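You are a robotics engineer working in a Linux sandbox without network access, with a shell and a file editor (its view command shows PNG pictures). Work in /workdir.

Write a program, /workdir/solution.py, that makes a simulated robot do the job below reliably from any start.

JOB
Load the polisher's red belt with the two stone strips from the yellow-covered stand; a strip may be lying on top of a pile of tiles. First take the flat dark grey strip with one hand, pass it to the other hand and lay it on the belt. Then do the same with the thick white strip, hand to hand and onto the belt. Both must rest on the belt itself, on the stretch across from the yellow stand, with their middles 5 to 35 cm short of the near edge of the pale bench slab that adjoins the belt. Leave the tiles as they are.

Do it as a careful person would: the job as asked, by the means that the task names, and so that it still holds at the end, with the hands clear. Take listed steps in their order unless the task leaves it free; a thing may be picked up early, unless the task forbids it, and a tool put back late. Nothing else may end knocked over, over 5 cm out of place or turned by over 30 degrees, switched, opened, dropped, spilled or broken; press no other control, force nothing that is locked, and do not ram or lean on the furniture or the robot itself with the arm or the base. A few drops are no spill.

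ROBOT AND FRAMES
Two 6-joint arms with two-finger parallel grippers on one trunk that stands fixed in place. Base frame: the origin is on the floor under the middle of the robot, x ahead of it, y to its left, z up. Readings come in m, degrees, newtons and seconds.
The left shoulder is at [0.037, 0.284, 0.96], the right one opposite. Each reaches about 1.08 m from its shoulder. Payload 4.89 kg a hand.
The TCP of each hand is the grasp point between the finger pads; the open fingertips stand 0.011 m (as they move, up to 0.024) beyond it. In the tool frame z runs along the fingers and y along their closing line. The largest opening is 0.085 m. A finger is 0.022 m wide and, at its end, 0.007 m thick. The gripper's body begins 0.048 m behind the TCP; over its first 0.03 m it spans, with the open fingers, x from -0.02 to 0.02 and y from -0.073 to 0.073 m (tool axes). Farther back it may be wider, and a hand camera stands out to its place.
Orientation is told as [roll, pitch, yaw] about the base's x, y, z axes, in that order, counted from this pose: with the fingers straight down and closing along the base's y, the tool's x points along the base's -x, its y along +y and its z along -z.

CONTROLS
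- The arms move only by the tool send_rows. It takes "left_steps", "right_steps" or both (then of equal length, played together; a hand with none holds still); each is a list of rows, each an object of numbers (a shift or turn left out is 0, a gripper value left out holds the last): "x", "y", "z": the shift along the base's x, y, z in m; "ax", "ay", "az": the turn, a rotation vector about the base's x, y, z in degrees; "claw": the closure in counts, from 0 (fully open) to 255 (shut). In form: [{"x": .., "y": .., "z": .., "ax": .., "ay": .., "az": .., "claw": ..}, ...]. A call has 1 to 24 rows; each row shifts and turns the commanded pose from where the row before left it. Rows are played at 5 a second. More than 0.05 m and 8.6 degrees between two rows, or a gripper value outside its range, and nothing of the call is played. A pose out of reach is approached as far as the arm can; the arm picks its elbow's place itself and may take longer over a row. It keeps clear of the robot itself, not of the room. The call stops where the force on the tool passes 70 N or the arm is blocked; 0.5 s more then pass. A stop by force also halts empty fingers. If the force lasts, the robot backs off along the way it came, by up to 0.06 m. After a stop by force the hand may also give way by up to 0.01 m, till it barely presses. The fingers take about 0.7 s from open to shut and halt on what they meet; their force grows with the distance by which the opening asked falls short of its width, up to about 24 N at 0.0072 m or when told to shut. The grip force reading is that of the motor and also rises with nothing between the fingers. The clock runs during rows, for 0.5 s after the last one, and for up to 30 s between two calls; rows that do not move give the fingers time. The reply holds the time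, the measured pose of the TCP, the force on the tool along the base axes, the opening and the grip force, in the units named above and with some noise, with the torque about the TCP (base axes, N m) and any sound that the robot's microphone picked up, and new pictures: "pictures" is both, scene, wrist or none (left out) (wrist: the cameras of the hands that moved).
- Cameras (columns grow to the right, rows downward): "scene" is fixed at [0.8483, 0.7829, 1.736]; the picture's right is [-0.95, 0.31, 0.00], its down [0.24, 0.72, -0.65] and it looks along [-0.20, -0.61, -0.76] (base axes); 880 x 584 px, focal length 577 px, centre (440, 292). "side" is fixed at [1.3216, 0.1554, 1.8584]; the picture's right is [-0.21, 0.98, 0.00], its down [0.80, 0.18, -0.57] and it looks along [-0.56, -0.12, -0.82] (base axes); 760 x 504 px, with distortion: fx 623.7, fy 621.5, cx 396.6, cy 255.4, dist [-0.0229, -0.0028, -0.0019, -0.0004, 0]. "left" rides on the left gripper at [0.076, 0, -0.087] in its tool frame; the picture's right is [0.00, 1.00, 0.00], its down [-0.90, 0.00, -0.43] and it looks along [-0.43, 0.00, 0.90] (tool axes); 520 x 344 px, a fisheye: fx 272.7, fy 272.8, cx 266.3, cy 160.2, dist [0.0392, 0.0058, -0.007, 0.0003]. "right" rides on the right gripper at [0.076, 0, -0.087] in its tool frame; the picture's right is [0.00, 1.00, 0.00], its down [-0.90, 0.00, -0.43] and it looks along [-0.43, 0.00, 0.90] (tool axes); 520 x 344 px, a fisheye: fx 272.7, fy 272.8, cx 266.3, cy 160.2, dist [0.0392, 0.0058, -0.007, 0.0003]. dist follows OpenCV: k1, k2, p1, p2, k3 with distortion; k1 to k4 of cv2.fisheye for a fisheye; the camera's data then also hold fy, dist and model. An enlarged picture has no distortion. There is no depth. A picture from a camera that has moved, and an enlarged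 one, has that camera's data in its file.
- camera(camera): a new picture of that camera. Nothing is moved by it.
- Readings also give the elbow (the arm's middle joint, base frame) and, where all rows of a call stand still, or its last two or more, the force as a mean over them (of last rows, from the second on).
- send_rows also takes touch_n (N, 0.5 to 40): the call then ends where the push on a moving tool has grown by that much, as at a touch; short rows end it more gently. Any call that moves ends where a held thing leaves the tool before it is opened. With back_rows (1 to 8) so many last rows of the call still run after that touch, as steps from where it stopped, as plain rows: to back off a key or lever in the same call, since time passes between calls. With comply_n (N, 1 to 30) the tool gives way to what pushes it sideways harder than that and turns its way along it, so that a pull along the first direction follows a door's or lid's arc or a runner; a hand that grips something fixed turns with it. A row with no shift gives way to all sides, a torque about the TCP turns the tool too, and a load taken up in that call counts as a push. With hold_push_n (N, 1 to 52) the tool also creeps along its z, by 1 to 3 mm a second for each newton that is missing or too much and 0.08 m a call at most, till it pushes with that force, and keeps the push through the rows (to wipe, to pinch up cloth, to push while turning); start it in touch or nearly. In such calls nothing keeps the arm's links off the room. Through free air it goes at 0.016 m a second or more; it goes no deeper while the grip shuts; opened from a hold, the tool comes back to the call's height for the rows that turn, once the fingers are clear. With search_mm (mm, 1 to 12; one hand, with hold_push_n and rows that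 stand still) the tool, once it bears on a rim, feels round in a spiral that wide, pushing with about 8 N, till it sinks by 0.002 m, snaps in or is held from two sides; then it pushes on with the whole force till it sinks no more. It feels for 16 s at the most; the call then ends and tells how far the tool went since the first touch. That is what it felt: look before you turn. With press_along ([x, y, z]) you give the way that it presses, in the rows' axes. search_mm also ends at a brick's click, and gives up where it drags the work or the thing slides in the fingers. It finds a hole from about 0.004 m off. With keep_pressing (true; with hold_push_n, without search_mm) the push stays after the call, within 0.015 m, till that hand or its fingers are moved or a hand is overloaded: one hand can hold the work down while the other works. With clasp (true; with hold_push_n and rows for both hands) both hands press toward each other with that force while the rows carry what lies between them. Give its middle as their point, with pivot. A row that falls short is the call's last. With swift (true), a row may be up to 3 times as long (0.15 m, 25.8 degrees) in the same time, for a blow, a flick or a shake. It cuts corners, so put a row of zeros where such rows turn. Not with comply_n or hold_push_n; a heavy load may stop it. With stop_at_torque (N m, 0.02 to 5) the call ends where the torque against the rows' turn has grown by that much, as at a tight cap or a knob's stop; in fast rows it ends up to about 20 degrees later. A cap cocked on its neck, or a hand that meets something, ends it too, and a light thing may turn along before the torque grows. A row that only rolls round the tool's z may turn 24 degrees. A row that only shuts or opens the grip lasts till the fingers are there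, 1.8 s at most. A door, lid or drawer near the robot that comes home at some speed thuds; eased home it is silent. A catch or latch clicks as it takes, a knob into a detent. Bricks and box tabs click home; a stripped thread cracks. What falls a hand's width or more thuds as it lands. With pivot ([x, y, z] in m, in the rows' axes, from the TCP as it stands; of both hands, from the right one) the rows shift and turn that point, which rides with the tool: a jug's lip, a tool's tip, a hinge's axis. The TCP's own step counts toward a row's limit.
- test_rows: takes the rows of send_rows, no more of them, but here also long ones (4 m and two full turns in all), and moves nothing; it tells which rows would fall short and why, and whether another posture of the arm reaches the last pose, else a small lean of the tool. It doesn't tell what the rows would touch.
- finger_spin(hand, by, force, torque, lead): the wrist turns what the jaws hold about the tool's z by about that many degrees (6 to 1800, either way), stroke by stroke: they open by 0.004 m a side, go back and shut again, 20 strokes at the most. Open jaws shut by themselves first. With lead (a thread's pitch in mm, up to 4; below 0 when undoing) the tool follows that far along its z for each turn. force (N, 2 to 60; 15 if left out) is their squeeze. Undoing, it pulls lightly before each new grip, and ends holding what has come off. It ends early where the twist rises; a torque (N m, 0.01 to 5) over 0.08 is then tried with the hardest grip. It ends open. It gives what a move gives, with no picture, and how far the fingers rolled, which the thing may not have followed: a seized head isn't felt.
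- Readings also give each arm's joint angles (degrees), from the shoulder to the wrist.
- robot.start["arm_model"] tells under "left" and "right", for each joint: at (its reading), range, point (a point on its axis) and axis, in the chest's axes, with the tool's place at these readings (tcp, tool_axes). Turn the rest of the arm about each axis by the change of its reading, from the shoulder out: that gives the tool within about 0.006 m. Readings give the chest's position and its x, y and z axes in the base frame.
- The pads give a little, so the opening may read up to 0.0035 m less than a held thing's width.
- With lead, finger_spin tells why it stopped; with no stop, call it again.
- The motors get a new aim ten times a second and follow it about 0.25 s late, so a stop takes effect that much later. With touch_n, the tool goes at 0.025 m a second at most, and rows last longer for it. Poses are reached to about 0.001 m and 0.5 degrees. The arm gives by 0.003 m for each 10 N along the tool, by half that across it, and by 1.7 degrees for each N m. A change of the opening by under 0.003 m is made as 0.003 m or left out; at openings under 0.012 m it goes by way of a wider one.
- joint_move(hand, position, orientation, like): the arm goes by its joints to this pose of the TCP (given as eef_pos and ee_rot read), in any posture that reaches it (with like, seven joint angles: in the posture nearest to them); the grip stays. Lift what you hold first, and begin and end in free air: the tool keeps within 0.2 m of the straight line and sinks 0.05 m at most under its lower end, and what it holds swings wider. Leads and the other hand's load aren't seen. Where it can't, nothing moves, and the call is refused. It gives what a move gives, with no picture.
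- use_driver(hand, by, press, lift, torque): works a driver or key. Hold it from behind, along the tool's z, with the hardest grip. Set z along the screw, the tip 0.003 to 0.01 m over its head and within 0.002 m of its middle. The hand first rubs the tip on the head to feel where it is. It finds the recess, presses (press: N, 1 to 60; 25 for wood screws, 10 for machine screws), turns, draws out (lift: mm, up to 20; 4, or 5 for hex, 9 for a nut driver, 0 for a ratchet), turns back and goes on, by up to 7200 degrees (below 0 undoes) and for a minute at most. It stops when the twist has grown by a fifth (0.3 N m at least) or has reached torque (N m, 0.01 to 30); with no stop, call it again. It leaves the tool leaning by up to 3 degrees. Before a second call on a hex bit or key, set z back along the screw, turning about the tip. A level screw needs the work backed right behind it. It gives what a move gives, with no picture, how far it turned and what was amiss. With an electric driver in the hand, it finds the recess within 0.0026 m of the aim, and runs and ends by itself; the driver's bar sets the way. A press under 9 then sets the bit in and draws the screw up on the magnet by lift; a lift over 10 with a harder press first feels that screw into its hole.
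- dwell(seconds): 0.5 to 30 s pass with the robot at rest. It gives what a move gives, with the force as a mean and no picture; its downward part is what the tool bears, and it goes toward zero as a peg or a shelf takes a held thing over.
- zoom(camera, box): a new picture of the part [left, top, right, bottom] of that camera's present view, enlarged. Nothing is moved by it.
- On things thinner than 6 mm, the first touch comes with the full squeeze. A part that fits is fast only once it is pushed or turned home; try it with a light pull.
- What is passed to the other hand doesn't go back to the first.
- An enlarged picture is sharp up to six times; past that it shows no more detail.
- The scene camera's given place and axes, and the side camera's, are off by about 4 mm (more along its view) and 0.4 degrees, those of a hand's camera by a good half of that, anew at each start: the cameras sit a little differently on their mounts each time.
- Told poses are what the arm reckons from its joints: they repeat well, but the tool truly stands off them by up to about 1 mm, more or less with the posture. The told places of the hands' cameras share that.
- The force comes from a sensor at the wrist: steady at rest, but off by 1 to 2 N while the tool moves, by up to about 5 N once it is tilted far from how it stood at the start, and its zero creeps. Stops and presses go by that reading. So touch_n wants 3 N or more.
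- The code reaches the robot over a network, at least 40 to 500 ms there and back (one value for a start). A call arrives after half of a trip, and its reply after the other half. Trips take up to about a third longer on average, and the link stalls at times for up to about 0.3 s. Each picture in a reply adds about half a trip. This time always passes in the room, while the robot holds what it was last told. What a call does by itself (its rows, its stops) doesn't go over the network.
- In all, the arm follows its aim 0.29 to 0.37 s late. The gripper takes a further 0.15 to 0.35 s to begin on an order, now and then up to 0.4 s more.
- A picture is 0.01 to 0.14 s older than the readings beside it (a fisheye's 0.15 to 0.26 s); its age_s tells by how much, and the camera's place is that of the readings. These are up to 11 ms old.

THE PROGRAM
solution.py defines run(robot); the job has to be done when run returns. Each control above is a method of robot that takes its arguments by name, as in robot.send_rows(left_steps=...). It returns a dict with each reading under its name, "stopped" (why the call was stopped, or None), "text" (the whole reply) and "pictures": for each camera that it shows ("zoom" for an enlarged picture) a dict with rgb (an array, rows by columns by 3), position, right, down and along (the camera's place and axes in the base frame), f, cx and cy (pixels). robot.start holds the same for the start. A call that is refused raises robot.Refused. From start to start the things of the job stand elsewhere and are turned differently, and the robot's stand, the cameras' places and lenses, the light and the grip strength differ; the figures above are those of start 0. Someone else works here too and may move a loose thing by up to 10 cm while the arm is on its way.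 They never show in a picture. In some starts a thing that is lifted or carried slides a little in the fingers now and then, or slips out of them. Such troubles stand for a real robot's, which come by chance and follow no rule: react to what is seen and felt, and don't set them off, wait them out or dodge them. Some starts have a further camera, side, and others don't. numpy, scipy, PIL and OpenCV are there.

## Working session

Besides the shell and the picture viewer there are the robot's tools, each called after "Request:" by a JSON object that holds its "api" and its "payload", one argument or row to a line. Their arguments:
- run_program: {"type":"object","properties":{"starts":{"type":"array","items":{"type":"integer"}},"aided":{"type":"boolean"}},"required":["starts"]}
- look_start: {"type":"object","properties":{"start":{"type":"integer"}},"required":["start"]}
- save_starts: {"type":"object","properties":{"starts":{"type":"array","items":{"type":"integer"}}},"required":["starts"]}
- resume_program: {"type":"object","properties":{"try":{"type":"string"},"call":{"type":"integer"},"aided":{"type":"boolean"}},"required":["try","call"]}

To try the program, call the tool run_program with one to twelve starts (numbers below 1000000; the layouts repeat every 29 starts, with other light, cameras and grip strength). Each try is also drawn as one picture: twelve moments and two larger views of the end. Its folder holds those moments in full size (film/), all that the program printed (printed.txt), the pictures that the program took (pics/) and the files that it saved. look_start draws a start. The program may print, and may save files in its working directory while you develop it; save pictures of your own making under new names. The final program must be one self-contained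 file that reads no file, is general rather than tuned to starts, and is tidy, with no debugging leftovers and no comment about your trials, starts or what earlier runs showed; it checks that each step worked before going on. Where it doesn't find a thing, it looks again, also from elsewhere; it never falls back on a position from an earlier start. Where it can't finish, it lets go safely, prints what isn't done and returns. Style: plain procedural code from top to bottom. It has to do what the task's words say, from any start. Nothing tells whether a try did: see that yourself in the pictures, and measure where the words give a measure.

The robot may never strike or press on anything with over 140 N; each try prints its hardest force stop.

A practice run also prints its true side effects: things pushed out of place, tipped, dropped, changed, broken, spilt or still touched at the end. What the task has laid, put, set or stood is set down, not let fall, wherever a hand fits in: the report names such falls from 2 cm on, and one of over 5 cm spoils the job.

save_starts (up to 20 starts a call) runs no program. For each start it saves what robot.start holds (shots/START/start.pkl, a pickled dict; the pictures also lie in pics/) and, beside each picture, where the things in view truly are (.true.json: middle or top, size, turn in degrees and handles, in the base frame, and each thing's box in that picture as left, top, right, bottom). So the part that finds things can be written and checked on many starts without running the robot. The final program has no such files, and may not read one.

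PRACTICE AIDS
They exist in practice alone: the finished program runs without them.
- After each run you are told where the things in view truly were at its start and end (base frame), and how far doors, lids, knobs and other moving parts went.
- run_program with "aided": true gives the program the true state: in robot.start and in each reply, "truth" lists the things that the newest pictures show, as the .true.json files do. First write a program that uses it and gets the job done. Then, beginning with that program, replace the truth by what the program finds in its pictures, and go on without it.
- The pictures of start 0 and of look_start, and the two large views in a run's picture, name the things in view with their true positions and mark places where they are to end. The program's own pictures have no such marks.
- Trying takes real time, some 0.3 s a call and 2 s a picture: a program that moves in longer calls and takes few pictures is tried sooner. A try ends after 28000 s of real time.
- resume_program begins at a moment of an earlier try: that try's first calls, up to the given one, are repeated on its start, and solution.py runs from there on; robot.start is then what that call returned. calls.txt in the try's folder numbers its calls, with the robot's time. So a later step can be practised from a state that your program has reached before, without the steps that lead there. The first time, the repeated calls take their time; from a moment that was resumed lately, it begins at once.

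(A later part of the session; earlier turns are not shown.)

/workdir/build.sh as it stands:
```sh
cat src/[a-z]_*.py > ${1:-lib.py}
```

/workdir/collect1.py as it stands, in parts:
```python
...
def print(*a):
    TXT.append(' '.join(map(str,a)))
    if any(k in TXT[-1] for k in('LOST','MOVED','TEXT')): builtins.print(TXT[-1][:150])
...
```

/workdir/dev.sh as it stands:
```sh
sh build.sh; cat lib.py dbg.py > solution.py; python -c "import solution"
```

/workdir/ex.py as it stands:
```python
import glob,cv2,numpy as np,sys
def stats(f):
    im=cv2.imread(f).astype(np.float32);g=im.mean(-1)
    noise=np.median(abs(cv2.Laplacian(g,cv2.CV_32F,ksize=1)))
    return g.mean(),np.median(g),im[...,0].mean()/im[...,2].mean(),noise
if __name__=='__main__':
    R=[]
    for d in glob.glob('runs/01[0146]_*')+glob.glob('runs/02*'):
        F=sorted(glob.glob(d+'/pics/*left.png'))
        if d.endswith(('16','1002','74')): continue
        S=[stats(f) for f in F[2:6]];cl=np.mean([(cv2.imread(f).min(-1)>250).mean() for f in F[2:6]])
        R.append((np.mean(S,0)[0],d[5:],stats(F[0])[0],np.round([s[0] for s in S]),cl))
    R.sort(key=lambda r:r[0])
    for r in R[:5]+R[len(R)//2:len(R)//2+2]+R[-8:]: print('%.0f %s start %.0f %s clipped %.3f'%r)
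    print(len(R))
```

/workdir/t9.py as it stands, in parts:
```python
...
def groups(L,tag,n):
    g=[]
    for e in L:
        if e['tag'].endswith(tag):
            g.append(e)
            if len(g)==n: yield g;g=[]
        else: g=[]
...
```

Request:
{"api": "save_starts", "payload": {
  "starts": [160,161,162,163,164,165,166,167,168,169,170,171,172,173,174,175,176,177,178,179]
}}

```text
shots/160: start.pkl, pics/000_scene.true.json, pics/000_right.true.json, pics/000_left.true.json, pics/000_side.true.json
shots/161: start.pkl, pics/000_scene.true.json, pics/000_right.true.json, pics/000_left.true.json, pics/000_side.true.json
shots/162: start.pkl, pics/000_scene.true.json, pics/000_right.true.json, pics/000_left.true.json, pics/000_side.true.json
shots/163: start.pkl, pics/000_scene.true.json, pics/000_right.true.json, pics/000_left.true.json, pics/000_side.true.json
shots/164: start.pkl, pics/000_scene.true.json, pics/000_right.true.json, pics/000_left.true.json, pics/000_side.true.json
shots/165: start.pkl, pics/000_scene.true.json, pics/000_right.true.json, pics/000_left.true.json, pics/000_side.true.json
shots/166: start.pkl, pics/000_scene.true.json, pics/000_right.true.json, pics/000_left.true.json, pics/000_side.true.json
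shots/167: start.pkl, pics/000_scene.true.json, pics/000_right.true.json, pics/000_left.true.json, pics/000_side.true.json
shots/168: start.pkl, pics/000_scene.true.json, pics/000_right.true.json, pics/000_left.true.json, pics/000_side.true.json
shots/169: start.pkl, pics/000_scene.true.json, pics/000_right.true.json, pics/000_left.true.json, pics/000_side.true.json
shots/170: start.pkl, pics/000_scene.true.json, pics/000_right.true.json, pics/000_left.true.json, pics/000_side.true.json
shots/171: start.pkl, pics/000_scene.true.json, pics/000_right.true.json, pics/000_left.true.json, pics/000_side.true.json
shots/172: start.pkl, pics/000_scene.true.json, pics/000_right.true.json, pics/000_left.true.json, pics/000_side.true.json
shots/173: start.pkl, pics/000_scene.true.json, pics/000_right.true.json, pics/000_left.true.json, pics/000_side.true.json
shots/174: start.pkl, pics/000_scene.true.json, pics/000_right.true.json, pics/000_left.true.json, pics/000_side.true.json
shots/175: start.pkl, pics/000_scene.true.json, pics/000_right.true.json, pics/000_left.true.json, pics/000_side.true.json
shots/176: start.pkl, pics/000_scene.true.json, pics/000_right.true.json, pics/000_left.true.json, pics/000_side.true.json
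shots/177: start.pkl, pics/000_scene.true.json, pics/000_right.true.json, pics/000_left.true.json, pics/000_side.true.json
shots/178: start.pkl, pics/000_scene.true.json, pics/000_right.true.json, pics/000_left.true.json, pics/000_side.true.json
shots/179: start.pkl, pics/000_scene.true.json, pics/000_right.true.json, pics/000_left.true.json, pics/000_side.true.json
```

Request:
{"api": "save_starts", "payload": {
  "starts": [180,181,182,183,184,185,186,187,188,189,190,191,192,193,194,195,196,197,198,199]
}}

```text
shots/180: start.pkl, pics/000_scene.true.json, pics/000_right.true.json, pics/000_left.true.json, pics/000_side.true.json
shots/181: start.pkl, pics/000_scene.true.json, pics/000_right.true.json, pics/000_left.true.json, pics/000_side.true.json
shots/182: start.pkl, pics/000_scene.true.json, pics/000_right.true.json, pics/000_left.true.json, pics/000_side.true.json
shots/183: start.pkl, pics/000_scene.true.json, pics/000_right.true.json, pics/000_left.true.json, pics/000_side.true.json
shots/184: start.pkl, pics/000_scene.true.json, pics/000_right.true.json, pics/000_left.true.json, pics/000_side.true.json
shots/185: start.pkl, pics/000_scene.true.json, pics/000_right.true.json, pics/000_left.true.json, pics/000_side.true.json
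shots/186: start.pkl, pics/000_scene.true.json, pics/000_right.true.json, pics/000_left.true.json, pics/000_side.true.json
shots/187: start.pkl, pics/000_scene.true.json, pics/000_right.true.json, pics/000_left.true.json, pics/000_side.true.json
shots/188: start.pkl, pics/000_scene.true.json, pics/000_right.true.json, pics/000_left.true.json, pics/000_side.true.json
shots/189: start.pkl, pics/000_scene.true.json, pics/000_right.true.json, pics/000_left.true.json, pics/000_side.true.json
shots/190: start.pkl, pics/000_scene.true.json, pics/000_right.true.json, pics/000_left.true.json, pics/000_side.true.json
shots/191: start.pkl, pics/000_scene.true.json, pics/000_right.true.json, pics/000_left.true.json, pics/000_side.true.json
shots/192: start.pkl, pics/000_scene.true.json, pics/000_right.true.json, pics/000_left.true.json, pics/000_side.true.json
shots/193: start.pkl, pics/000_scene.true.json, pics/000_right.true.json, pics/000_left.true.json, pics/000_side.true.json
shots/194: start.pkl, pics/000_scene.true.json, pics/000_right.true.json, pics/000_left.true.json, pics/000_side.true.json
shots/195: start.pkl, pics/000_scene.true.json, pics/000_right.true.json, pics/000_left.true.json, pics/000_side.true.json
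shots/196: start.pkl, pics/000_scene.true.json, pics/000_right.true.json, pics/000_left.true.json, pics/000_side.true.json
shots/197: start.pkl, pics/000_scene.true.json, pics/000_right.true.json, pics/000_left.true.json, pics/000_side.true.json
shots/198: start.pkl, pics/000_scene.true.json, pics/000_right.true.json, pics/000_left.true.json, pics/000_side.true.json
shots/199: start.pkl, pics/000_scene.true.json, pics/000_right.true.json, pics/000_left.true.json, pics/000_side.true.json
```

```bash
cd /workdir; cat t2.py; cat cam.py | head -30; python - <<'E'
from ex import *
import os
for cam in ('left','right'):
    R=[(int(s),*stats(f'shots/{s}/pics/000_{cam}.png')) for s in os.listdir('shots')]
    for k,n in ((1,'mean'),(3,'b/r'),(4,'noise')):
        R.sort(key=lambda r:r[k]);print(cam,n,[(r[0],round(float(r[k]),2 if k>1 else 0)) for r in R[:4]+R[-6:]])
E
```

```text
from lib import *
import cam,time
for s in range(40):
    d=cam.load(s);o,yaw=cam.frame(s);yaw=np.degrees(yaw);U=heading(yaw);V=heading(yaw+90);O=np.r_[o,0]
    out=[]
    for cams in (('scene','left','right'),('scene','side','left','right')):
        t=time.time();views=[make_view(d['pictures'][c],d) for c in cams if c in d['pictures']]
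        r=rough_layout(views)
        if r is None: out.append('NONE');continue
        b,st=r;bu=(b-O)@U;su=(st-O)@U;sv=(st-O)@V
        out.append('z%.2f v%.3f yaw%4.1f | n%4d u%.2f-%.2f v%.2f-%.2f %.2f'%(b[0,2],((b-O)@V).mean(),long_axis(b)-yaw,len(st),su.min(),su.max(),sv.min(),sv.max(),np.median(sv)))
    print(s,' || '.join(out))
import numpy as np, cv2, pickle, json, glob
def load(s): return pickle.load(open(f'shots/{s}/start.pkl','rb'))
def truth(s):
    T={}
    for f in glob.glob(f'shots/{s}/pics/*.true.json'):
        for t in json.load(open(f))['things']: T[t['name']]=t
    return T
def project(p,P):
    P=np.asarray(P,float); d=P-np.asarray(p['position'])
    X=d@np.asarray(p['right']);Y=d@np.asarray(p['down']);Z=d@np.asarray(p['along'])
    m=p.get('model'); fx=p['f']; fy=p.get('fy',fx)
    if m=='fisheye':
        r=np.hypot(X,Y)+1e-12; th=np.arctan2(r,Z); k=p['dist']; t2=th*th
        td=th*(1+t2*(k[0]+t2*(k[1]+t2*(k[2]+t2*k[3]))))
        x=X/r*td;y=Y/r*td; ok=th<1.35
    else:
        ok=Z>0.02; Z=np.where(ok,Z,1); x=X/Z;y=Y/Z
        if m=='radial':
            k=p['dist'];r2=x*x+y*y; ok=ok&(r2<1.5); q=1+r2*(k[0]+r2*(k[1]+r2*k[4]))
            x,y=x*q+2*k[2]*x*y+k[3]*(r2+2*x*x), y*q+k[2]*(r2+2*y*y)+2*k[3]*x*y
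    return np.stack([np.where(ok,fx*x+p['cx'],-1e4),np.where(ok,fy*y+p['cy'],-1e4)],-1)
def ortho(p,z,x0,x1,y0,y1,res,o=(0,0),yaw=0):
    xs=np.arange(x1,x0,-res);ys=np.arange(y1,y0,-res)
    X,Y=np.meshgrid(xs,ys,indexing='ij')
    c,s=np.cos(yaw),np.sin(yaw)
    P=np.stack([o[0]+c*X-s*Y,o[1]+s*X+c*Y,np.full_like(X,z)],-1)
    uv=project(p,P).astype(np.float32)
    return cv2.remap(p['rgb'],uv[...,0],uv[...,1],cv2.INTER_CUBIC)
def grid(im,x0,x1,y0,y1,res,step=0.1):
    im=im.copy()
left mean [(166, 55.0), (180, 77.0), (116, 80.0), (187, 81.0), (174, 124.0), (153, 126.0), (161, 133.0), (164, 136.0), (122, 139.0), (179, 142.0)]
left b/r [(110, 0.88), (139, 0.91), (179, 0.91), (115, 0.93), (145, 1.18), (13, 1.2), (29, 1.22), (123, 1.23), (23, 1.24), (117, 1.25)]
left noise [(141, 2.33), (104, 2.33), (156, 2.67), (188, 2.67), (192, 6.33), (163, 6.33), (22, 6.33), (150, 6.33), (4, 6.33), (105, 6.33)]
right mean [(180, 61.0), (19, 69.0), (170, 72.0), (133, 73.0), (153, 114.0), (13, 117.0), (100, 118.0), (179, 119.0), (122, 121.0), (124, 135.0)]
right b/r [(161, 0.88), (109, 0.89), (37, 0.89), (164, 0.9), (149, 1.15), (174, 1.15), (23, 1.16), (194, 1.17), (182, 1.18), (181, 1.32)]
right noise [(2, 2.33), (132, 2.33), (25, 2.33), (141, 2.33), (167, 6.33), (191, 6.33), (11, 6.33), (153, 6.67), (5, 6.67), (36, 7.0)]
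```

```bash
cd /workdir; sed -i 's/for s in range(40):/import sys\nfor s in range(100+int(sys.argv[1]),200,2):/; s/cam.frame(s)/cam.frame(s%29)/' t2.py; (OMP_NUM_THREADS=1 python t2.py 0 > /tmp/a0 2>&1 &  OMP_NUM_THREADS=1 python t2.py 1 > /tmp/a1 2>&1; wait); cat /tmp/a0 /tmp/a1 | python -c "
import sys,re,numpy as np
R=[]
for l in sys.stdin:
    s=l.split()[0]
    for k,p in enumerate(l.split('||')):
        m=re.search(r'z(\S+) v(\S+) yaw *(\S+) \| n *(\d+) u(\S+?\d)-(\S+) v(\S+?\d)-(\S+) (\S+)',p)
        if not m: print(s,k,p.strip());continue
        R.append([int(s),k]+[float(x) for x in m.groups()])
R=np.array(R);np.set_printoptions(suppress=True,precision=2,linewidth=200)
print(np.percentile(R[:,2:],[0,5,50,95,100],axis=0))
print(R[(abs(R[:,6]-0.64)>0.07)|(abs(R[:,10]-0.46)>0.1)|(abs(R[:,2]-0.83)>0.025)|(abs(R[:,4])>3)])
"; sh dev.sh
```

```text
[[   0.8    -0.44   -3.4   202.      0.59    0.75    0.05    0.4     0.28]
 [   0.82   -0.42   -1.3   280.95    0.6     0.92    0.12    0.46    0.29]
 [   0.83   -0.41    0.    499.      0.64    1.08    0.21    0.55    0.32]
 [   0.84   -0.4     0.7  1143.55    0.66    1.22    0.26    0.62    0.37]
 [   0.86   -0.39    2.5  1451.      0.68    1.24    0.3     0.64    0.48]]
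[[100.     0.     0.83 ...   0.25   0.63   0.36]
 [100.     1.     0.83 ...   0.25   0.63   0.36]
 [102.     0.     0.82 ...   0.23   0.5    0.33]
 ...
 [197.     0.     0.82 ...   0.22   0.5    0.32]
 [199.     0.     0.83 ...   0.13   0.53   0.3 ]
 [199.     1.     0.83 ...   0.17   0.61   0.31]]
```

Request:
{"api": "run_program", "payload": {
  "starts": [179,122,164,161,2008,166,180,124,181,117,110,153],
  "aided": true
}}

```text
start 179: the program ran to its end; ended at 178 s after 107 calls; force stops 0; side effects: none; picture: runs/026_start179/film.png
truly, at the start (base frame, m): broken stone strip middle [0.671, 0.383, 0.806], turned -92.0 degrees; start of the belt top [0.8, -0.406, 0.83], turned -90.0 degrees; stone strip middle [0.869, 0.415, 0.984], turned 0.0 degrees; raw tile middle [0.868, 0.422, 0.964], turned -85.0 degrees; raw tile middle [0.877, 0.42, 0.954], turned -87.0 degrees; raw tile middle [0.873, 0.422, 0.944], turned -88.0 degrees; raw tile middle [0.871, 0.424, 0.934], turned -87.0 degrees; raw tile middle [0.868, 0.424, 0.924], turned -88.0 degrees; raw tile middle [0.877, 0.422, 0.914], turned -88.0 degrees; raw tile middle [0.874, 0.419, 0.904], turned -87.0 degrees; raw tile middle [0.869, 0.419, 0.894], turned -89.0 degrees; raw tile middle [0.868, 0.418, 0.884], turned -87.0 degrees; raw tile middle [0.877, 0.419, 0.874], turned -86.0 degrees
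truly, at the end (base frame, m): broken stone strip middle [0.82, -0.436, 0.836], turned 180.0 degrees; start of the belt top [0.8, -0.406, 0.83], turned -90.0 degrees; stone strip middle [0.869, 0.415, 0.984], turned 0.0 degrees; raw tile middle [0.868, 0.422, 0.964], turned -85.0 degrees; raw tile middle [0.877, 0.42, 0.954], turned -87.0 degrees; raw tile middle [0.873, 0.422, 0.944], turned -88.0 degrees; raw tile middle [0.871, 0.424, 0.934], turned -87.0 degrees; raw tile middle [0.868, 0.424, 0.924], turned -88.0 degrees; raw tile middle [0.877, 0.422, 0.914], turned -88.0 degrees; raw tile middle [0.874, 0.419, 0.904], turned -87.0 degrees; raw tile middle [0.869, 0.419, 0.894], turned -89.0 degrees; raw tile middle [0.868, 0.418, 0.884], turned -87.0 degrees; raw tile middle [0.877, 0.419, 0.874], turned -86.0 degrees; raw tile middle [0.873, 0.421, 0.864], turned -85.0 degrees; raw tile middle [0.871, 0.421, 0.854], turned -86.0 degrees; raw tile middle [0.867, 0.419, 0.845], turned -86.0 degrees
truly, parts that move: far guide roller turns from 0 (shut) to 360 (open) degrees: 0 at the start, 0 to 0 on the way, 0 at the end; near guide roller turns from 0 (shut) to 360 (open) degrees: 0 at the start, 0 to 0 on the way, 0 at the end
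Stopped: the white strip was not found on the stand. Not done, or not checked: laying the white strip on the belt.

start 122: the program ran to its end; ended at 258 s after 152 calls; force stops 0; side effects: none; picture: runs/026_start122/film.png
truly, at the start (base frame, m): broken stone strip middle [0.688, 0.448, 0.806], turned 87.0 degrees; start of the belt top [0.8, -0.406, 0.83], turned -90.0 degrees; stone strip middle [0.869, 0.415, 0.984], turned 0.0 degrees; raw tile middle [0.868, 0.421, 0.964], turned -85.0 degrees; raw tile middle [0.877, 0.42, 0.954], turned -87.0 degrees; raw tile middle [0.873, 0.422, 0.944], turned -88.0 degrees; raw tile middle [0.871, 0.423, 0.934], turned -87.0 degrees; raw tile middle [0.868, 0.423, 0.924], turned -88.0 degrees; raw tile middle [0.877, 0.421, 0.914], turned -88.0 degrees; raw tile middle [0.874, 0.419, 0.904], turned -88.0 degrees; raw tile middle [0.869, 0.419, 0.894], turned -89.0 degrees; raw tile middle [0.868, 0.418, 0.884], turned -87.0 degrees; raw tile middle [0.877, 0.419, 0.874], turned -86.0 degrees; raw tile middle [0.873, 0.42, 0.864], turned -85.0 degrees; raw tile middle [0.871, 0.42, 0.854], turned -86.0 degrees; raw tile middle [0.867, 0.419, 0.845], turned -86.0 degrees
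truly, at the end (base frame, m): broken stone strip middle [0.826, -0.441, 0.836], turned 180.0 degrees; start of the belt top [0.8, -0.406, 0.83], turned -90.0 degrees; stone strip middle [0.823, -0.391, 0.845], turned 179.0 degrees
truly, parts that move: far guide roller turns from 0 (shut) to 360 (open) degrees: 0 at the start, 0 to 0 on the way, 0 at the end; near guide roller turns from 0 (shut) to 360 (open) degrees: 0 at the start, 0 to 0 on the way, 0 at the end
Both strips lie on the belt.

start 164: the program ran to its end; ended at 244 s after 128 calls; force stops 0; side effects: none; picture: runs/026_start164/film.png
truly, at the start (base frame, m): broken stone strip middle [0.698, 0.402, 0.806], turned -89.0 degrees; start of the belt top [0.8, -0.406, 0.83], turned -90.0 degrees; stone strip middle [0.869, 0.415, 0.984], turned 0.0 degrees
truly, at the end (base frame, m): broken stone strip middle [0.821, -0.442, 0.836], turned -1.0 degrees; start of the belt top [0.8, -0.406, 0.83], turned -90.0 degrees; stone strip middle [0.823, -0.392, 0.845], turned 180.0 degrees
truly, parts that move: far guide roller turns from 0 (shut) to 360 (open) degrees: 0 at the start, 0 to 0 on the way, 0 at the end; near guide roller turns from 0 (shut) to 360 (open) degrees: 0 at the start, 0 to 0 on the way, 0 at the end
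Both strips lie on the belt.

start 161: the program ran to its end; ended at 275 s after 132 calls; force stops 0; side effects: none; picture: runs/026_start161/film.png
truly, at the start (base frame, m): broken stone strip middle [0.192, 0.713, 0.806], turned -37.0 degrees; start of the belt top [0.853, 0.208, 0.83], turned -45.0 degrees; stone strip middle [0.321, 0.837, 0.984], turned 45.0 degrees; raw tile middle [0.316, 0.841, 0.964], turned -40.0 degrees; raw tile middle [0.323, 0.846, 0.954], turned -42.0 degrees; raw tile middle [0.319, 0.845, 0.944], turned -43.0 degrees; raw tile middle [0.316, 0.844, 0.934], turned -42.0 degrees; raw tile middle [0.314, 0.842, 0.924], turned -43.0 degrees; raw tile middle [0.322, 0.848, 0.914], turned -43.0 degrees; raw tile middle [0.322, 0.844, 0.904], turned -42.0 degrees; raw tile middle [0.319, 0.84, 0.894], turned -44.0 degrees; raw tile middle [0.318, 0.839, 0.884], turned -42.0 degrees; raw tile middle [0.324, 0.846, 0.874], turned -41.0 degrees; raw tile middle [0.32, 0.844, 0.864], turned -40.0 degrees; raw tile middle [0.318, 0.843, 0.854], turned -41.0 degrees; raw tile middle [0.316, 0.839, 0.845], turned -41.0 degrees
truly, at the end (base frame, m): broken stone strip middle [0.849, 0.153, 0.836], turned 45.0 degrees; start of the belt top [0.853, 0.208, 0.83], turned -45.0 degrees; stone strip middle [0.817, 0.191, 0.845], turned -135.0 degrees
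truly, parts that move: near guide roller turns from 0 (shut) to 360 (open) degrees: 0 at the start, 0 to 0 on the way, 0 at the end; tail drum turns from 0 (shut) to 360 (open) degrees: 0 at the start, 0 to 0 on the way, 0 at the end
Both strips lie on the belt.

start 2008: the program ran to its end; ended at 274 s after 151 calls; force stops 0; side effects: none; picture: runs/026_start2008/film.png
truly, at the start (base frame, m): broken stone strip middle [0.68, 0.344, 0.806], turned -83.0 degrees; start of the belt top [0.8, -0.456, 0.83], turned -90.0 degrees; stone strip middle [0.869, 0.365, 0.984], turned 0.0 degrees
truly, at the end (base frame, m): broken stone strip middle [0.82, -0.491, 0.836], turned 180.0 degrees; start of the belt top [0.8, -0.456, 0.83], turned -90.0 degrees; stone strip middle [0.823, -0.441, 0.845], turned 180.0 degrees
truly, parts that move: far guide roller turns from 0 (shut) to 360 (open) degrees: 0 at the start, 0 to 0 on the way, 0 at the end; near guide roller turns from 0 (shut) to 360 (open) degrees: 0 at the start, 0 to 0 on the way, 0 at the end
Both strips lie on the belt.

start 166: the program ran to its end; ended at 292 s after 154 calls; force stops 0; side effects: none; picture: runs/026_start166/film.png
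truly, at the start (base frame, m): broken stone strip middle [0.676, 0.395, 0.806], turned 101.0 degrees; start of the belt top [0.8, -0.406, 0.83], turned -90.0 degrees; stone strip middle [0.869, 0.415, 0.984], turned 0.0 degrees; raw tile middle [0.868, 0.422, 0.964], turned -85.0 degrees; raw tile middle [0.877, 0.42, 0.954], turned -87.0 degrees; raw tile middle [0.873, 0.422, 0.944], turned -88.0 degrees
truly, at the end (base frame, m): broken stone strip middle [0.831, -0.443, 0.836], turned 180.0 degrees; start of the belt top [0.8, -0.406, 0.83], turned -90.0 degrees; stone strip middle [0.832, -0.392, 0.845], turned 180.0 degrees
truly, parts that move: far guide roller turns from 0 (shut) to 360 (open) degrees: 0 at the start, 0 to 0 on the way, 0 at the end; near guide roller turns from 0 (shut) to 360 (open) degrees: 0 at the start, 0 to 0 on the way, 0 at the end
Both strips lie on the belt.

start 180: the program ran to its end; ended at 251 s after 128 calls; force stops 0; side effects: none; picture: runs/026_start180/film.png
truly, at the start (base frame, m): broken stone strip middle [0.688, 0.448, 0.806], turned 87.0 degrees; start of the belt top [0.8, -0.406, 0.83], turned -90.0 degrees; stone strip middle [0.869, 0.415, 0.984], turned 0.0 degrees; raw tile middle [0.868, 0.422, 0.964], turned -85.0 degrees; raw tile middle [0.877, 0.42, 0.954], turned -87.0 degrees; raw tile middle [0.873, 0.422, 0.944], turned -88.0 degrees
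truly, at the end (base frame, m): broken stone strip middle [0.825, -0.439, 0.836], turned 180.0 degrees; start of the belt top [0.8, -0.406, 0.83], turned -90.0 degrees; stone strip middle [0.824, -0.389, 0.845], turned 180.0 degrees
truly, parts that move: far guide roller turns from 0 (shut) to 360 (open) degrees: 0 at the start, 0 to 0 on the way, 0 at the end; near guide roller turns from 0 (shut) to 360 (open) degrees: 0 at the start, 0 to 0 on the way, 0 at the end
Both strips lie on the belt.

start 124: the program ran to its end; ended at 334 s after 158 calls; force stops 0; side effects: none; picture: runs/026_start124/film.png
truly, at the start (base frame, m): broken stone strip middle [0.686, 0.373, 0.806], turned -108.0 degrees; start of the belt top [0.8, -0.456, 0.83], turned -90.0 degrees; stone strip middle [0.869, 0.365, 0.984], turned 0.0 degrees; raw tile middle [0.868, 0.371, 0.964], turned -85.0 degrees; raw tile middle [0.877, 0.37, 0.954], turned -87.0 degrees; raw tile middle [0.873, 0.372, 0.944], turned -88.0 degrees; raw tile middle [0.871, 0.373, 0.934], turned -87.0 degrees; raw tile middle [0.868, 0.373, 0.924], turned -88.0 degrees; raw tile middle [0.877, 0.371, 0.914], turned -88.0 degrees; raw tile middle [0.874, 0.369, 0.904], turned -88.0 degrees; raw tile middle [0.869, 0.369, 0.894], turned -89.0 degrees; raw tile middle [0.868, 0.368, 0.884], turned -87.0 degrees; raw tile middle [0.877, 0.369, 0.874], turned -86.0 degrees; raw tile middle [0.873, 0.37, 0.864], turned -85.0 degrees; raw tile middle [0.871, 0.37, 0.854], turned -86.0 degrees; raw tile middle [0.867, 0.369, 0.845], turned -86.0 degrees
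truly, at the end (base frame, m): broken stone strip middle [0.822, -0.49, 0.836], turned -1.0 degrees; start of the belt top [0.8, -0.456, 0.83], turned -90.0 degrees; stone strip middle [0.826, -0.44, 0.845], turned 179.0 degrees
truly, parts that move: far guide roller turns from 0 (shut) to 360 (open) degrees: 0 at the start, 0 to 0 on the way, 0 at the end; near guide roller turns from 0 (shut) to 360 (open) degrees: 0 at the start, 0 to 0 on the way, 0 at the end
Both strips lie on the belt.

start 181: the program ran to its end; ended at 239 s after 128 calls; force stops 0; side effects: none; picture: runs/026_start181/film.png
truly, at the start (base frame, m): broken stone strip middle [0.68, 0.344, 0.806], turned -83.0 degrees; start of the belt top [0.8, -0.456, 0.83], turned -90.0 degrees; stone strip middle [0.869, 0.365, 0.984], turned 0.0 degrees; raw tile middle [0.868, 0.371, 0.964], turned -85.0 degrees; raw tile middle [0.877, 0.37, 0.954], turned -87.0 degrees; raw tile middle [0.873, 0.372, 0.944], turned -88.0 degrees; raw tile middle [0.871, 0.373, 0.934], turned -87.0 degrees; raw tile middle [0.868, 0.373, 0.924], turned -88.0 degrees
truly, at the end (base frame, m): broken stone strip middle [0.822, -0.491, 0.836], turned 0.0 degrees; start of the belt top [0.8, -0.456, 0.83], turned -90.0 degrees; stone strip middle [0.824, -0.442, 0.845], turned 179.0 degrees
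truly, parts that move: near guide roller turns from 0 (shut) to 360 (open) degrees: 0 at the start, 0 to 0 on the way, 0 at the end
Both strips lie on the belt.

start 117: the program ran to its end; ended at 245 s after 128 calls; force stops 0; side effects: none; picture: runs/026_start117/film.png
truly, at the start (base frame, m): broken stone strip middle [0.684, 0.414, 0.806], turned -99.0 degrees; start of the belt top [0.8, -0.406, 0.83], turned -90.0 degrees; stone strip middle [0.869, 0.415, 0.984], turned 0.0 degrees; raw tile middle [0.868, 0.421, 0.964], turned -85.0 degrees
truly, at the end (base frame, m): broken stone strip middle [0.827, -0.439, 0.836], turned 0.0 degrees; start of the belt top [0.8, -0.406, 0.83], turned -90.0 degrees; stone strip middle [0.824, -0.389, 0.845], turned 180.0 degrees
truly, parts that move: far guide roller turns from 0 (shut) to 360 (open) degrees: 0 at the start, 0 to 0 on the way, 0 at the end; near guide roller turns from 0 (shut) to 360 (open) degrees: 0 at the start, 0 to 0 on the way, 0 at the end
Both strips lie on the belt.

start 110: the program ran to its end; ended at 234 s after 128 calls; force stops 0; side effects: none; picture: runs/026_start110/film.png
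truly, at the start (base frame, m): broken stone strip middle [0.693, 0.42, 0.806], turned -83.0 degrees; start of the belt top [0.8, -0.406, 0.83], turned -90.0 degrees; stone strip middle [0.869, 0.415, 0.984], turned 0.0 degrees
truly, at the end (base frame, m): broken stone strip middle [0.821, -0.44, 0.836], turned 0.0 degrees; start of the belt top [0.8, -0.406, 0.83], turned -90.0 degrees; stone strip middle [0.823, -0.391, 0.845], turned 180.0 degrees
truly, parts that move: far guide roller turns from 0 (shut) to 360 (open) degrees: 0 at the start, 0 to 0 on the way, 0 at the end; near guide roller turns from 0 (shut) to 360 (open) degrees: 0 at the start, 0 to 0 on the way, 0 at the end
Both strips lie on the belt.

start 153: the program ran to its end; ended at 255 s after 127 calls; force stops 0; side effects: none; picture: runs/026_start153/film.png
truly, at the start (base frame, m): broken stone strip middle [0.686, 0.373, 0.806], turned -108.0 degrees; start of the belt top [0.8, -0.456, 0.83], turned -90.0 degrees; stone strip middle [0.869, 0.365, 0.984], turned 0.0 degrees; raw tile middle [0.868, 0.372, 0.964], turned -85.0 degrees; raw tile middle [0.877, 0.37, 0.954], turned -87.0 degrees; raw tile middle [0.873, 0.372, 0.944], turned -88.0 degrees; raw tile middle [0.871, 0.374, 0.934], turned -87.0 degrees; raw tile middle [0.868, 0.374, 0.924], turned -88.0 degrees
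truly, at the end (base frame, m): broken stone strip middle [0.836, -0.493, 0.836], turned 0.0 degrees; start of the belt top [0.8, -0.456, 0.83], turned -90.0 degrees; stone strip middle [0.832, -0.443, 0.845], turned -180.0 degrees
truly, parts that move: far guide roller turns from 0 (shut) to 360 (open) degrees: 0 at the start, 0 to 0 on the way, 0 at the end; near guide roller turns from 0 (shut) to 360 (open) degrees: 0 at the start, 0 to 0 on the way, 0 at the end
Both strips lie on the belt.
```

```bash
cd /workdir && cat src/a_head.py src/b_see.py
```

```text
"""Load the polisher's belt with the dark and the white stone strip, each passed from hand to hand.

A hand's pose is [x, y, z, yaw, lean]: lean tips the hand back toward its camera.
A strip's pose is [x, y, z, yaw, pitch] of its middle. Metres and degrees throughout.
"""
import itertools

import cv2
import numpy as np
from scipy import ndimage
from scipy.spatial import cKDTree
from scipy.spatial.transform import Rotation

# Size is length, width, thickness. Each strip stands out, darker or brighter, in one colour channel.
# The lane is its distance from the belt's centre line, counted toward the stand.
DARK = {"name": "dark grey strip", "size": (0.201, 0.020, 0.012), "channel": 0, "sign": -1,
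        "least_score": 0.48, "grip_offsets": (0.03, 0.045, 0.06, 0.075), "lane": -0.026}
WHITE = {"name": "white strip", "size": (0.239, 0.026, 0.030), "channel": 2, "sign": 1,
         "least_score": 0.41, "grip_offsets": (0.03, 0.04), "lane": 0.024}

UP = np.array([0.0, 0.0, 1.0])
SIDE = {"left": 1, "right": -1}
SHOULDER_Y = 0.284
FULL_OPENING = 0.085
LEAN = 18.0            # leaning apart, both hands fit on one strip
TAKER_OFFSET = 0.03    # the second hand grips this far from the strip's middle
TAKER_DEPTH = 0.003    # and its fingertips reach this far under the strip
PASS_AHEAD = 0.52      # the strips change hands this far in front of the robot

latest = {}            # the robot's newest readings
told_to_shut = {}      # for each hand, whether its last order was to grip


class Unfinished(Exception):
    """A step cannot be completed."""


# ---------------------------------------------------------------- geometry

def heading(yaw):
    return np.array([np.cos(np.radians(yaw)), np.sin(np.radians(yaw)), 0.0])


def wrap(angle, period=360.0):
    return (angle + period / 2) % period - period / 2


def shifted(pose, shift):
    return np.array([*(pose[:3] + shift), *pose[3:]])


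def strip_axes(poses):
    """Length, width and thickness directions of strip poses, as the columns of matrices."""
    poses = np.asarray(poses, float)
    angles = np.stack([-poses[..., 4], poses[..., 3]], -1)
    return Rotation.from_euler("yz", angles, degrees=True).as_matrix()


def tool_axes(pose):
    return strip_axes(pose) @ np.diag([-1.0, 1.0, -1.0])


def backed_off(pose, distance):
    return shifted(pose, -distance * tool_axes(pose)[:, 2])


def read_pose(readings, hand):
    """Place and axes of a tool as the readings tell them."""
    turn = Rotation.from_euler("xyz", readings[hand + "_ee_rot"], degrees=True).as_matrix()
    return np.array(readings[hand + "_eef_pos"], float), turn @ np.diag([-1.0, 1.0, -1.0])


def box_points(low, high, spacing):
    sides = [np.linspace(a, b, int(np.ceil((b - a) / spacing)) + 1) for a, b in zip(low, high)]
    return np.stack(np.meshgrid(*sides), -1).reshape(-1, 3)


def strip_points(strip, pose):
    half = np.array(strip["size"]) / 2
    return pose[:3] + box_points(-half, half, 0.01) @ strip_axes(pose).T


def finger_reach(opening):
    """How far the fingertips stand beyond the TCP; they swing forward as they shut."""
    return np.interp(opening, [0.02, 0.032, 0.045, 0.065, 0.085], [0.024, 0.023, 0.0215, 0.0175, 0.011])


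def tip_drop(opening, lean):
    """How far the lowest corner of a fingertip lies under the TCP."""
    lean = np.radians(abs(lean))
    return finger_reach(opening) * np.cos(lean) + 0.011 * np.sin(lean)


def finger_points(opening, spacing):
    """Points that fill the fingers and the palm, in tool axes."""
    pad, tip = opening / 2, finger_reach(opening)
    finger = np.vstack([box_points((-0.011, pad, tip - 0.038), (0.011, pad + 0.013, tip), spacing),
                        box_points((-0.018, pad, tip - 0.062), (0.018, pad + 0.033, tip - 0.038), spacing)])
    palm = box_points((-0.02, -0.068, -0.09), (0.02, 0.068, -0.045), spacing)
    return np.vstack([finger, finger * [1, -1, 1], palm])


def hand_points(opening):
    """Points on the whole hand with its camera and wrist, in tool axes."""
    wrist = [0.04 * heading(a) - z * UP for a in range(0, 360, 20) for z in np.arange(0.09, 0.31, 0.012)]
    camera = box_points((0.04, -0.018, -0.12), (0.1, 0.018, -0.075), 0.012)
    plug = box_points((-0.056, -0.018, -0.12), (-0.04, 0.018, -0.075), 0.012)
    return np.vstack([finger_points(opening, 0.012), wrist, camera, plug])


# ---------------------------------------------------------------- pictures

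def project(view, points):
    """Pixels of points in the base frame; far outside the picture if the camera can't see them."""
    rays = np.asarray(points, np.float32) - view["position"].astype(np.float32)
    x, y, z = (rays @ np.asarray(view[axis], np.float32) for axis in ("right", "down", "along"))
    k = [float(value) for value in view.get("dist", np.zeros(5))]
    if view.get("model") == "fisheye":
        radius = np.hypot(x, y) + 1e-9
        angle = np.arctan2(radius, z)
        a2 = angle * angle
        scale = angle * (1 + a2 * (k[0] + a2 * (k[1] + a2 * (k[2] + a2 * k[3])))) / radius
        x, y, ahead = x * scale, y * scale, angle < 1.35
    else:
        x, y = x / np.maximum(z, 0.01), y / np.maximum(z, 0.01)
        r2 = x * x + y * y
        scale, ahead = 1 + r2 * (k[0] + r2 * (k[1] + r2 * k[4])), (z > 0.01) & (r2 < 2)
        x, y = (x * scale + 2 * k[2] * x * y + k[3] * (r2 + 2 * x * x),
                y * scale + 2 * k[3] * x * y + k[2] * (r2 + 2 * y * y))
    columns = np.where(ahead, view["f"] * x + view["cx"], -1000)
    rows = np.where(ahead, view.get("fy", view["f"]) * y + view["cy"], -1000)
    return columns.astype(np.float32), rows.astype(np.float32)


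def sample(view, layer, points):
    """Values of one of a view's layers at a table of points; NaN where they aren't seen."""
    return cv2.remap(view[layer], *project(view, points), cv2.INTER_LINEAR, borderValue=(np.nan,) * 4)


def make_view(picture, readings):
    """A picture with its layers: log colour, yellow and red, all blanked where fingers are in the way."""
    view = dict(picture, position=np.asarray(picture["position"], float))
    rgb = cv2.GaussianBlur(np.asarray(picture["rgb"], np.float32), (0, 0), 0.8)
    hidden = np.zeros(rgb.shape[:2], np.uint8)
    for hand in SIDE:
        place, axes = read_pose(readings, hand)
        points = place + finger_points(readings[hand + "_opening"], 0.004) @ axes.T
        radii = 0.002 * view["f"] / np.linalg.norm(points - view["position"], axis=1)
        for column, row, radius in zip(*project(view, points), radii):
            cv2.circle(hidden, (int(column), int(row)), int(radius + 1), 1, -1)
    hue, saturation, value = cv2.split(cv2.cvtColor(rgb, cv2.COLOR_RGB2HSV))
    view["yellow"] = ((hue > 40) & (hue < 80) & (saturation > 0.16) & (value > 90)).astype(np.float32)
    view["red"] = ((abs(wrap(hue - 345)) < 18) & (saturation > 0.45) & (value > 60)).astype(np.float32)
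    view["ground"] = view["yellow"] + view["red"]
    view["colour"] = np.log(rgb + 12)
    view["peak"] = np.percentile(view["colour"].mean(-1), 99.9)
    for layer in ("yellow", "red", "ground", "colour"):
        view[layer][hidden > 0] = np.nan
    return view


def plane(centre, yaw, half_length, half_width, cell):
    """A level grid of points: rows run across the heading, columns along it."""
    along = np.arange(-half_length, half_length + cell / 2, cell)
    across = np.arange(-half_width, half_width + cell / 2, cell)
    return centre + along[None, :, None] * heading(yaw) + across[:, None, None] * heading(yaw + 90)


def inside(area, grid):
    """Which points of a grid along the base's axes lie in a convex area."""
    corners = np.round((area - grid[0, 0, :2]) / (grid[0, 1, 0] - grid[0, 0, 0])).astype(np.int32)
    return cv2.fillConvexPoly(np.zeros(grid.shape[:2], np.uint8), corners, 1)


def mean_seen(layers, least=1):
    """Mean over the first axis of what is seen; NaN where fewer than `least` values are."""
    layers = np.asarray(layers)
    count = np.isfinite(layers).sum(0)
    return np.where(count >= least, np.nansum(layers, 0) / np.maximum(count, 1), np.nan).astype(np.float32)


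# ---------------------------------------------------------------- finding a strip

def outline_contrast(view, strip, poses, gap):
    """Colour step across the silhouette of a strip in each pose: 20 points on each side, 3 on each end."""
    half = np.array(strip["size"]) / 2
    rim = [(a * half[0], s * half[1], 0, s) for s in (-1, 1) for a in np.linspace(-0.95, 0.95, 20)]
    rim += [(s * half[0], a * half[1], s, 0) for s in (-1, 1) for a in (-0.5, 0, 0.5)]
    spot, outward = np.hsplit(np.array(rim), 2)
    axes = strip_axes(poses)
    flat, upward = axes[:, :, :2].transpose(0, 2, 1), axes[:, None, :, 2]
    eye = np.einsum("nij,nj->ni", flat, view["position"] - poses[:, :3])
    face_shows = ((eye[:, None] - spot) * outward).sum(-1, keepdims=True) > 0
    points = poses[:, None, :3] + spot @ flat + np.where(face_shows, -half[2], half[2]) * upward
    sight = points - view["position"]
    normal = np.cross(sight, np.cross(upward, outward @ flat))
    reach = np.maximum(gap, 1.5 / view["f"] * np.linalg.norm(sight, axis=-1, keepdims=True))
    normal *= reach / np.linalg.norm(normal, axis=-1, keepdims=True)
    step = sample(view, "colour", points - normal) - sample(view, "colour", points + normal)
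    return np.sqrt((step ** 2).mean(-1))


def spine_points(strip, poses):
    """For each pose, 20 points along the middle of the strip's top."""
    spine = np.linspace([-0.475, 0, 0.5], [0.475, 0, 0.5], 20) * strip["size"]
    return poses[:, None, :3] + spine @ strip_axes(poses).transpose(0, 2, 1)


def outline_score(views, strip, poses, gap):
    """0 to 1 for each pose: how well the strip's outline, both of its sides at once, shows in the pictures."""
    spine = spine_points(strip, poses)
    total, weight = 0.0, 0.0
    for view in views:
        contrast = outline_contrast(view, strip, poses, gap)
        edge = contrast / (contrast + 0.12)
        stone = 1 - sample(view, "ground", spine)
        marks = np.hstack([np.sqrt(edge[:, :20] * edge[:, 20:40]) * stone, edge[:, 40:]])
        total = total + np.nansum(marks, 1)
        weight = weight + 0.7 * np.isfinite(marks).sum(1) + 0.3 * marks.shape[1]
    return total / weight


def best_nearby(views, strip, pose, offsets, gap):
    """The best fit, with its score, among all combinations of offsets along, across, up, in yaw and in pitch."""
    pattern = np.array(list(itertools.product(*offsets)), float)
    poses = pose + np.hstack([pattern[:, :3] @ strip_axes(pose).T, pattern[:, 3:]])
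    scores = outline_score(views, strip, poses, gap)
    return poses[np.argmax(scores)], float(scores.max())


def refine(views, strip, pose, free_height):
    """Climb from a rough pose of a lying strip to the one that fits best."""
    for step, gap in ((0.004, 0.005), (0.002, 0.0035), (0.001, 0.002)):
        steps = np.array([0, -step, step])
        offsets = [0], steps, steps if free_height else [0], steps * 500, [0]
        for _ in range(4):
            pose, _ = best_nearby(views, strip, pose, offsets, gap)
        pose, score = best_nearby(views, strip, pose, (np.arange(-12, 13) * step, [0], [0], [0], [0]), gap)
    return pose, score


def ridge_candidates(views, strip, area, levels):
    """Poses in an area at which the pictures, overlaid at the height of the strip's top, show a bar of its size."""
    length, width, thickness = strip["size"]
    cell = 0.003
    flank, run = round((width / 2 + 0.006) / cell), round((length - 0.012) / cell) | 1
    centre, radius = cv2.minEnclosingCircle(area)
    radius += length / 2
    found = []
    for level in levels:
        grid = plane(np.array([*centre, level + thickness]), 0, radius, radius, cell)
        layers = [strip["sign"] * sample(view, "colour", grid)[..., strip["channel"]]
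                  - 0.3 * sample(view, "ground", grid) for view in views]
        overlay = mean_seen(layers)
        layers = [layer - np.nan_to_num(mean_seen((layer - overlay).ravel())) for layer in layers]
        overlay = mean_seen(layers, least=(len(views) + 1) // 2)
        allowed = inside(area, grid)
        middle = (len(grid) - 1) / 2
        for yaw in range(0, 180, 3):
            turn = cv2.getRotationMatrix2D((middle, middle), yaw, 1)
            image = cv2.warpAffine(overlay, turn, overlay.shape, borderValue=np.nan)
            inner = np.minimum(np.roll(image, flank - 3, 0), np.roll(image, 3 - flank, 0))
            ridge = inner - np.maximum(np.roll(image, flank, 0), np.roll(image, -flank, 0))
            response = cv2.blur(np.nan_to_num(ridge / (abs(ridge) + 0.1)), (run, 1))
            _, strength, _, (column, row) = cv2.minMaxLoc(response * cv2.warpAffine(allowed, turn, overlay.shape))
            place = grid[0, 0] + radius * np.array([1, 1, 0]) - UP * thickness / 2
            place += cell * ((column - middle) * heading(yaw) + (row - middle) * heading(yaw + 90))
            found.append((strength, np.array([*place, yaw, 0])))
    chosen = []
    for _, pose in sorted(found, key=lambda entry: -entry[0])[:300]:
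        if len(chosen) < 10 and not any(same_place(pose, other, 0.012, 8) for other in chosen):
            chosen.append(pose)
    return chosen


def same_place(pose, other, shift, turn):
    """Whether two strip poses agree; along the strip they may differ three times as much."""
    gap = (pose - other)[:3] @ strip_axes(other) / [3, 1, 1]
    return np.linalg.norm(gap) < shift and abs(wrap(pose[3] - other[3], 180)) < turn


def has_its_tone(views, strip, pose):
    """Whether the top of a strip in this pose is as light as it should be: only white is near the pictures' peak."""
    tones = [sample(view, "colour", spine_points(strip, pose[None])).mean(-1) - view["peak"] for view in views]
    return strip["sign"] * (mean_seen(np.ravel(tones)) + 0.2) > 0


def find_strip(views, strip, area, levels):
    """The pose of a strip that lies in an area on one of the levels, or None."""
    fits = [refine(views, strip, pose, len(levels) > 1) for pose in ridge_candidates(views, strip, area, levels)]
    for pose, score in sorted(fits, key=lambda fit: -fit[1]):
        in_area = cv2.pointPolygonTest(area, tuple(pose[:2]), False) >= 0
        if in_area and score >= strip["least_score"] and has_its_tone(views, strip, pose):
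            return pose
    return None


def still_there(view, strip, pose):
    """A strip's pose, corrected by a close look; None if it no longer lies there."""
    seen, score = refine([view], strip, pose, False)
    return seen if score > 0.52 and same_place(seen, pose, 0.01, 4) else None


def held_pose(before, after, strip, expected):
    """How a strip sits in the fingers, from two pictures of one place, without it and with it; None if not seen."""
    change = after["colour"] - before["colour"]
    change = np.sqrt(((change - np.nanmedian(change, (0, 1))) ** 2).mean(-1, keepdims=True))
    views = [dict(after, colour=(change / (change + 0.12)).repeat(3, -1))]
    # A strip can only sink and droop in the fingers.
    wide = np.arange(-8, 9) * 0.008, [0], np.arange(-15, 1) * 0.002, [0], np.arange(-20, 1) * 1.5
    narrow = np.arange(-4, 5) * 0.002, [0], np.arange(-3, 4) * 0.001, [0], np.arange(-2, 3) * 0.5
    pose, _ = best_nearby(views, strip, expected, wide, 0.004)
    pose, score = best_nearby(views, strip, pose, narrow, 0.0025)
    pose[[2, 4]] = np.minimum(pose, expected)[[2, 4]]
    return pose if score > 0.35 else None
```

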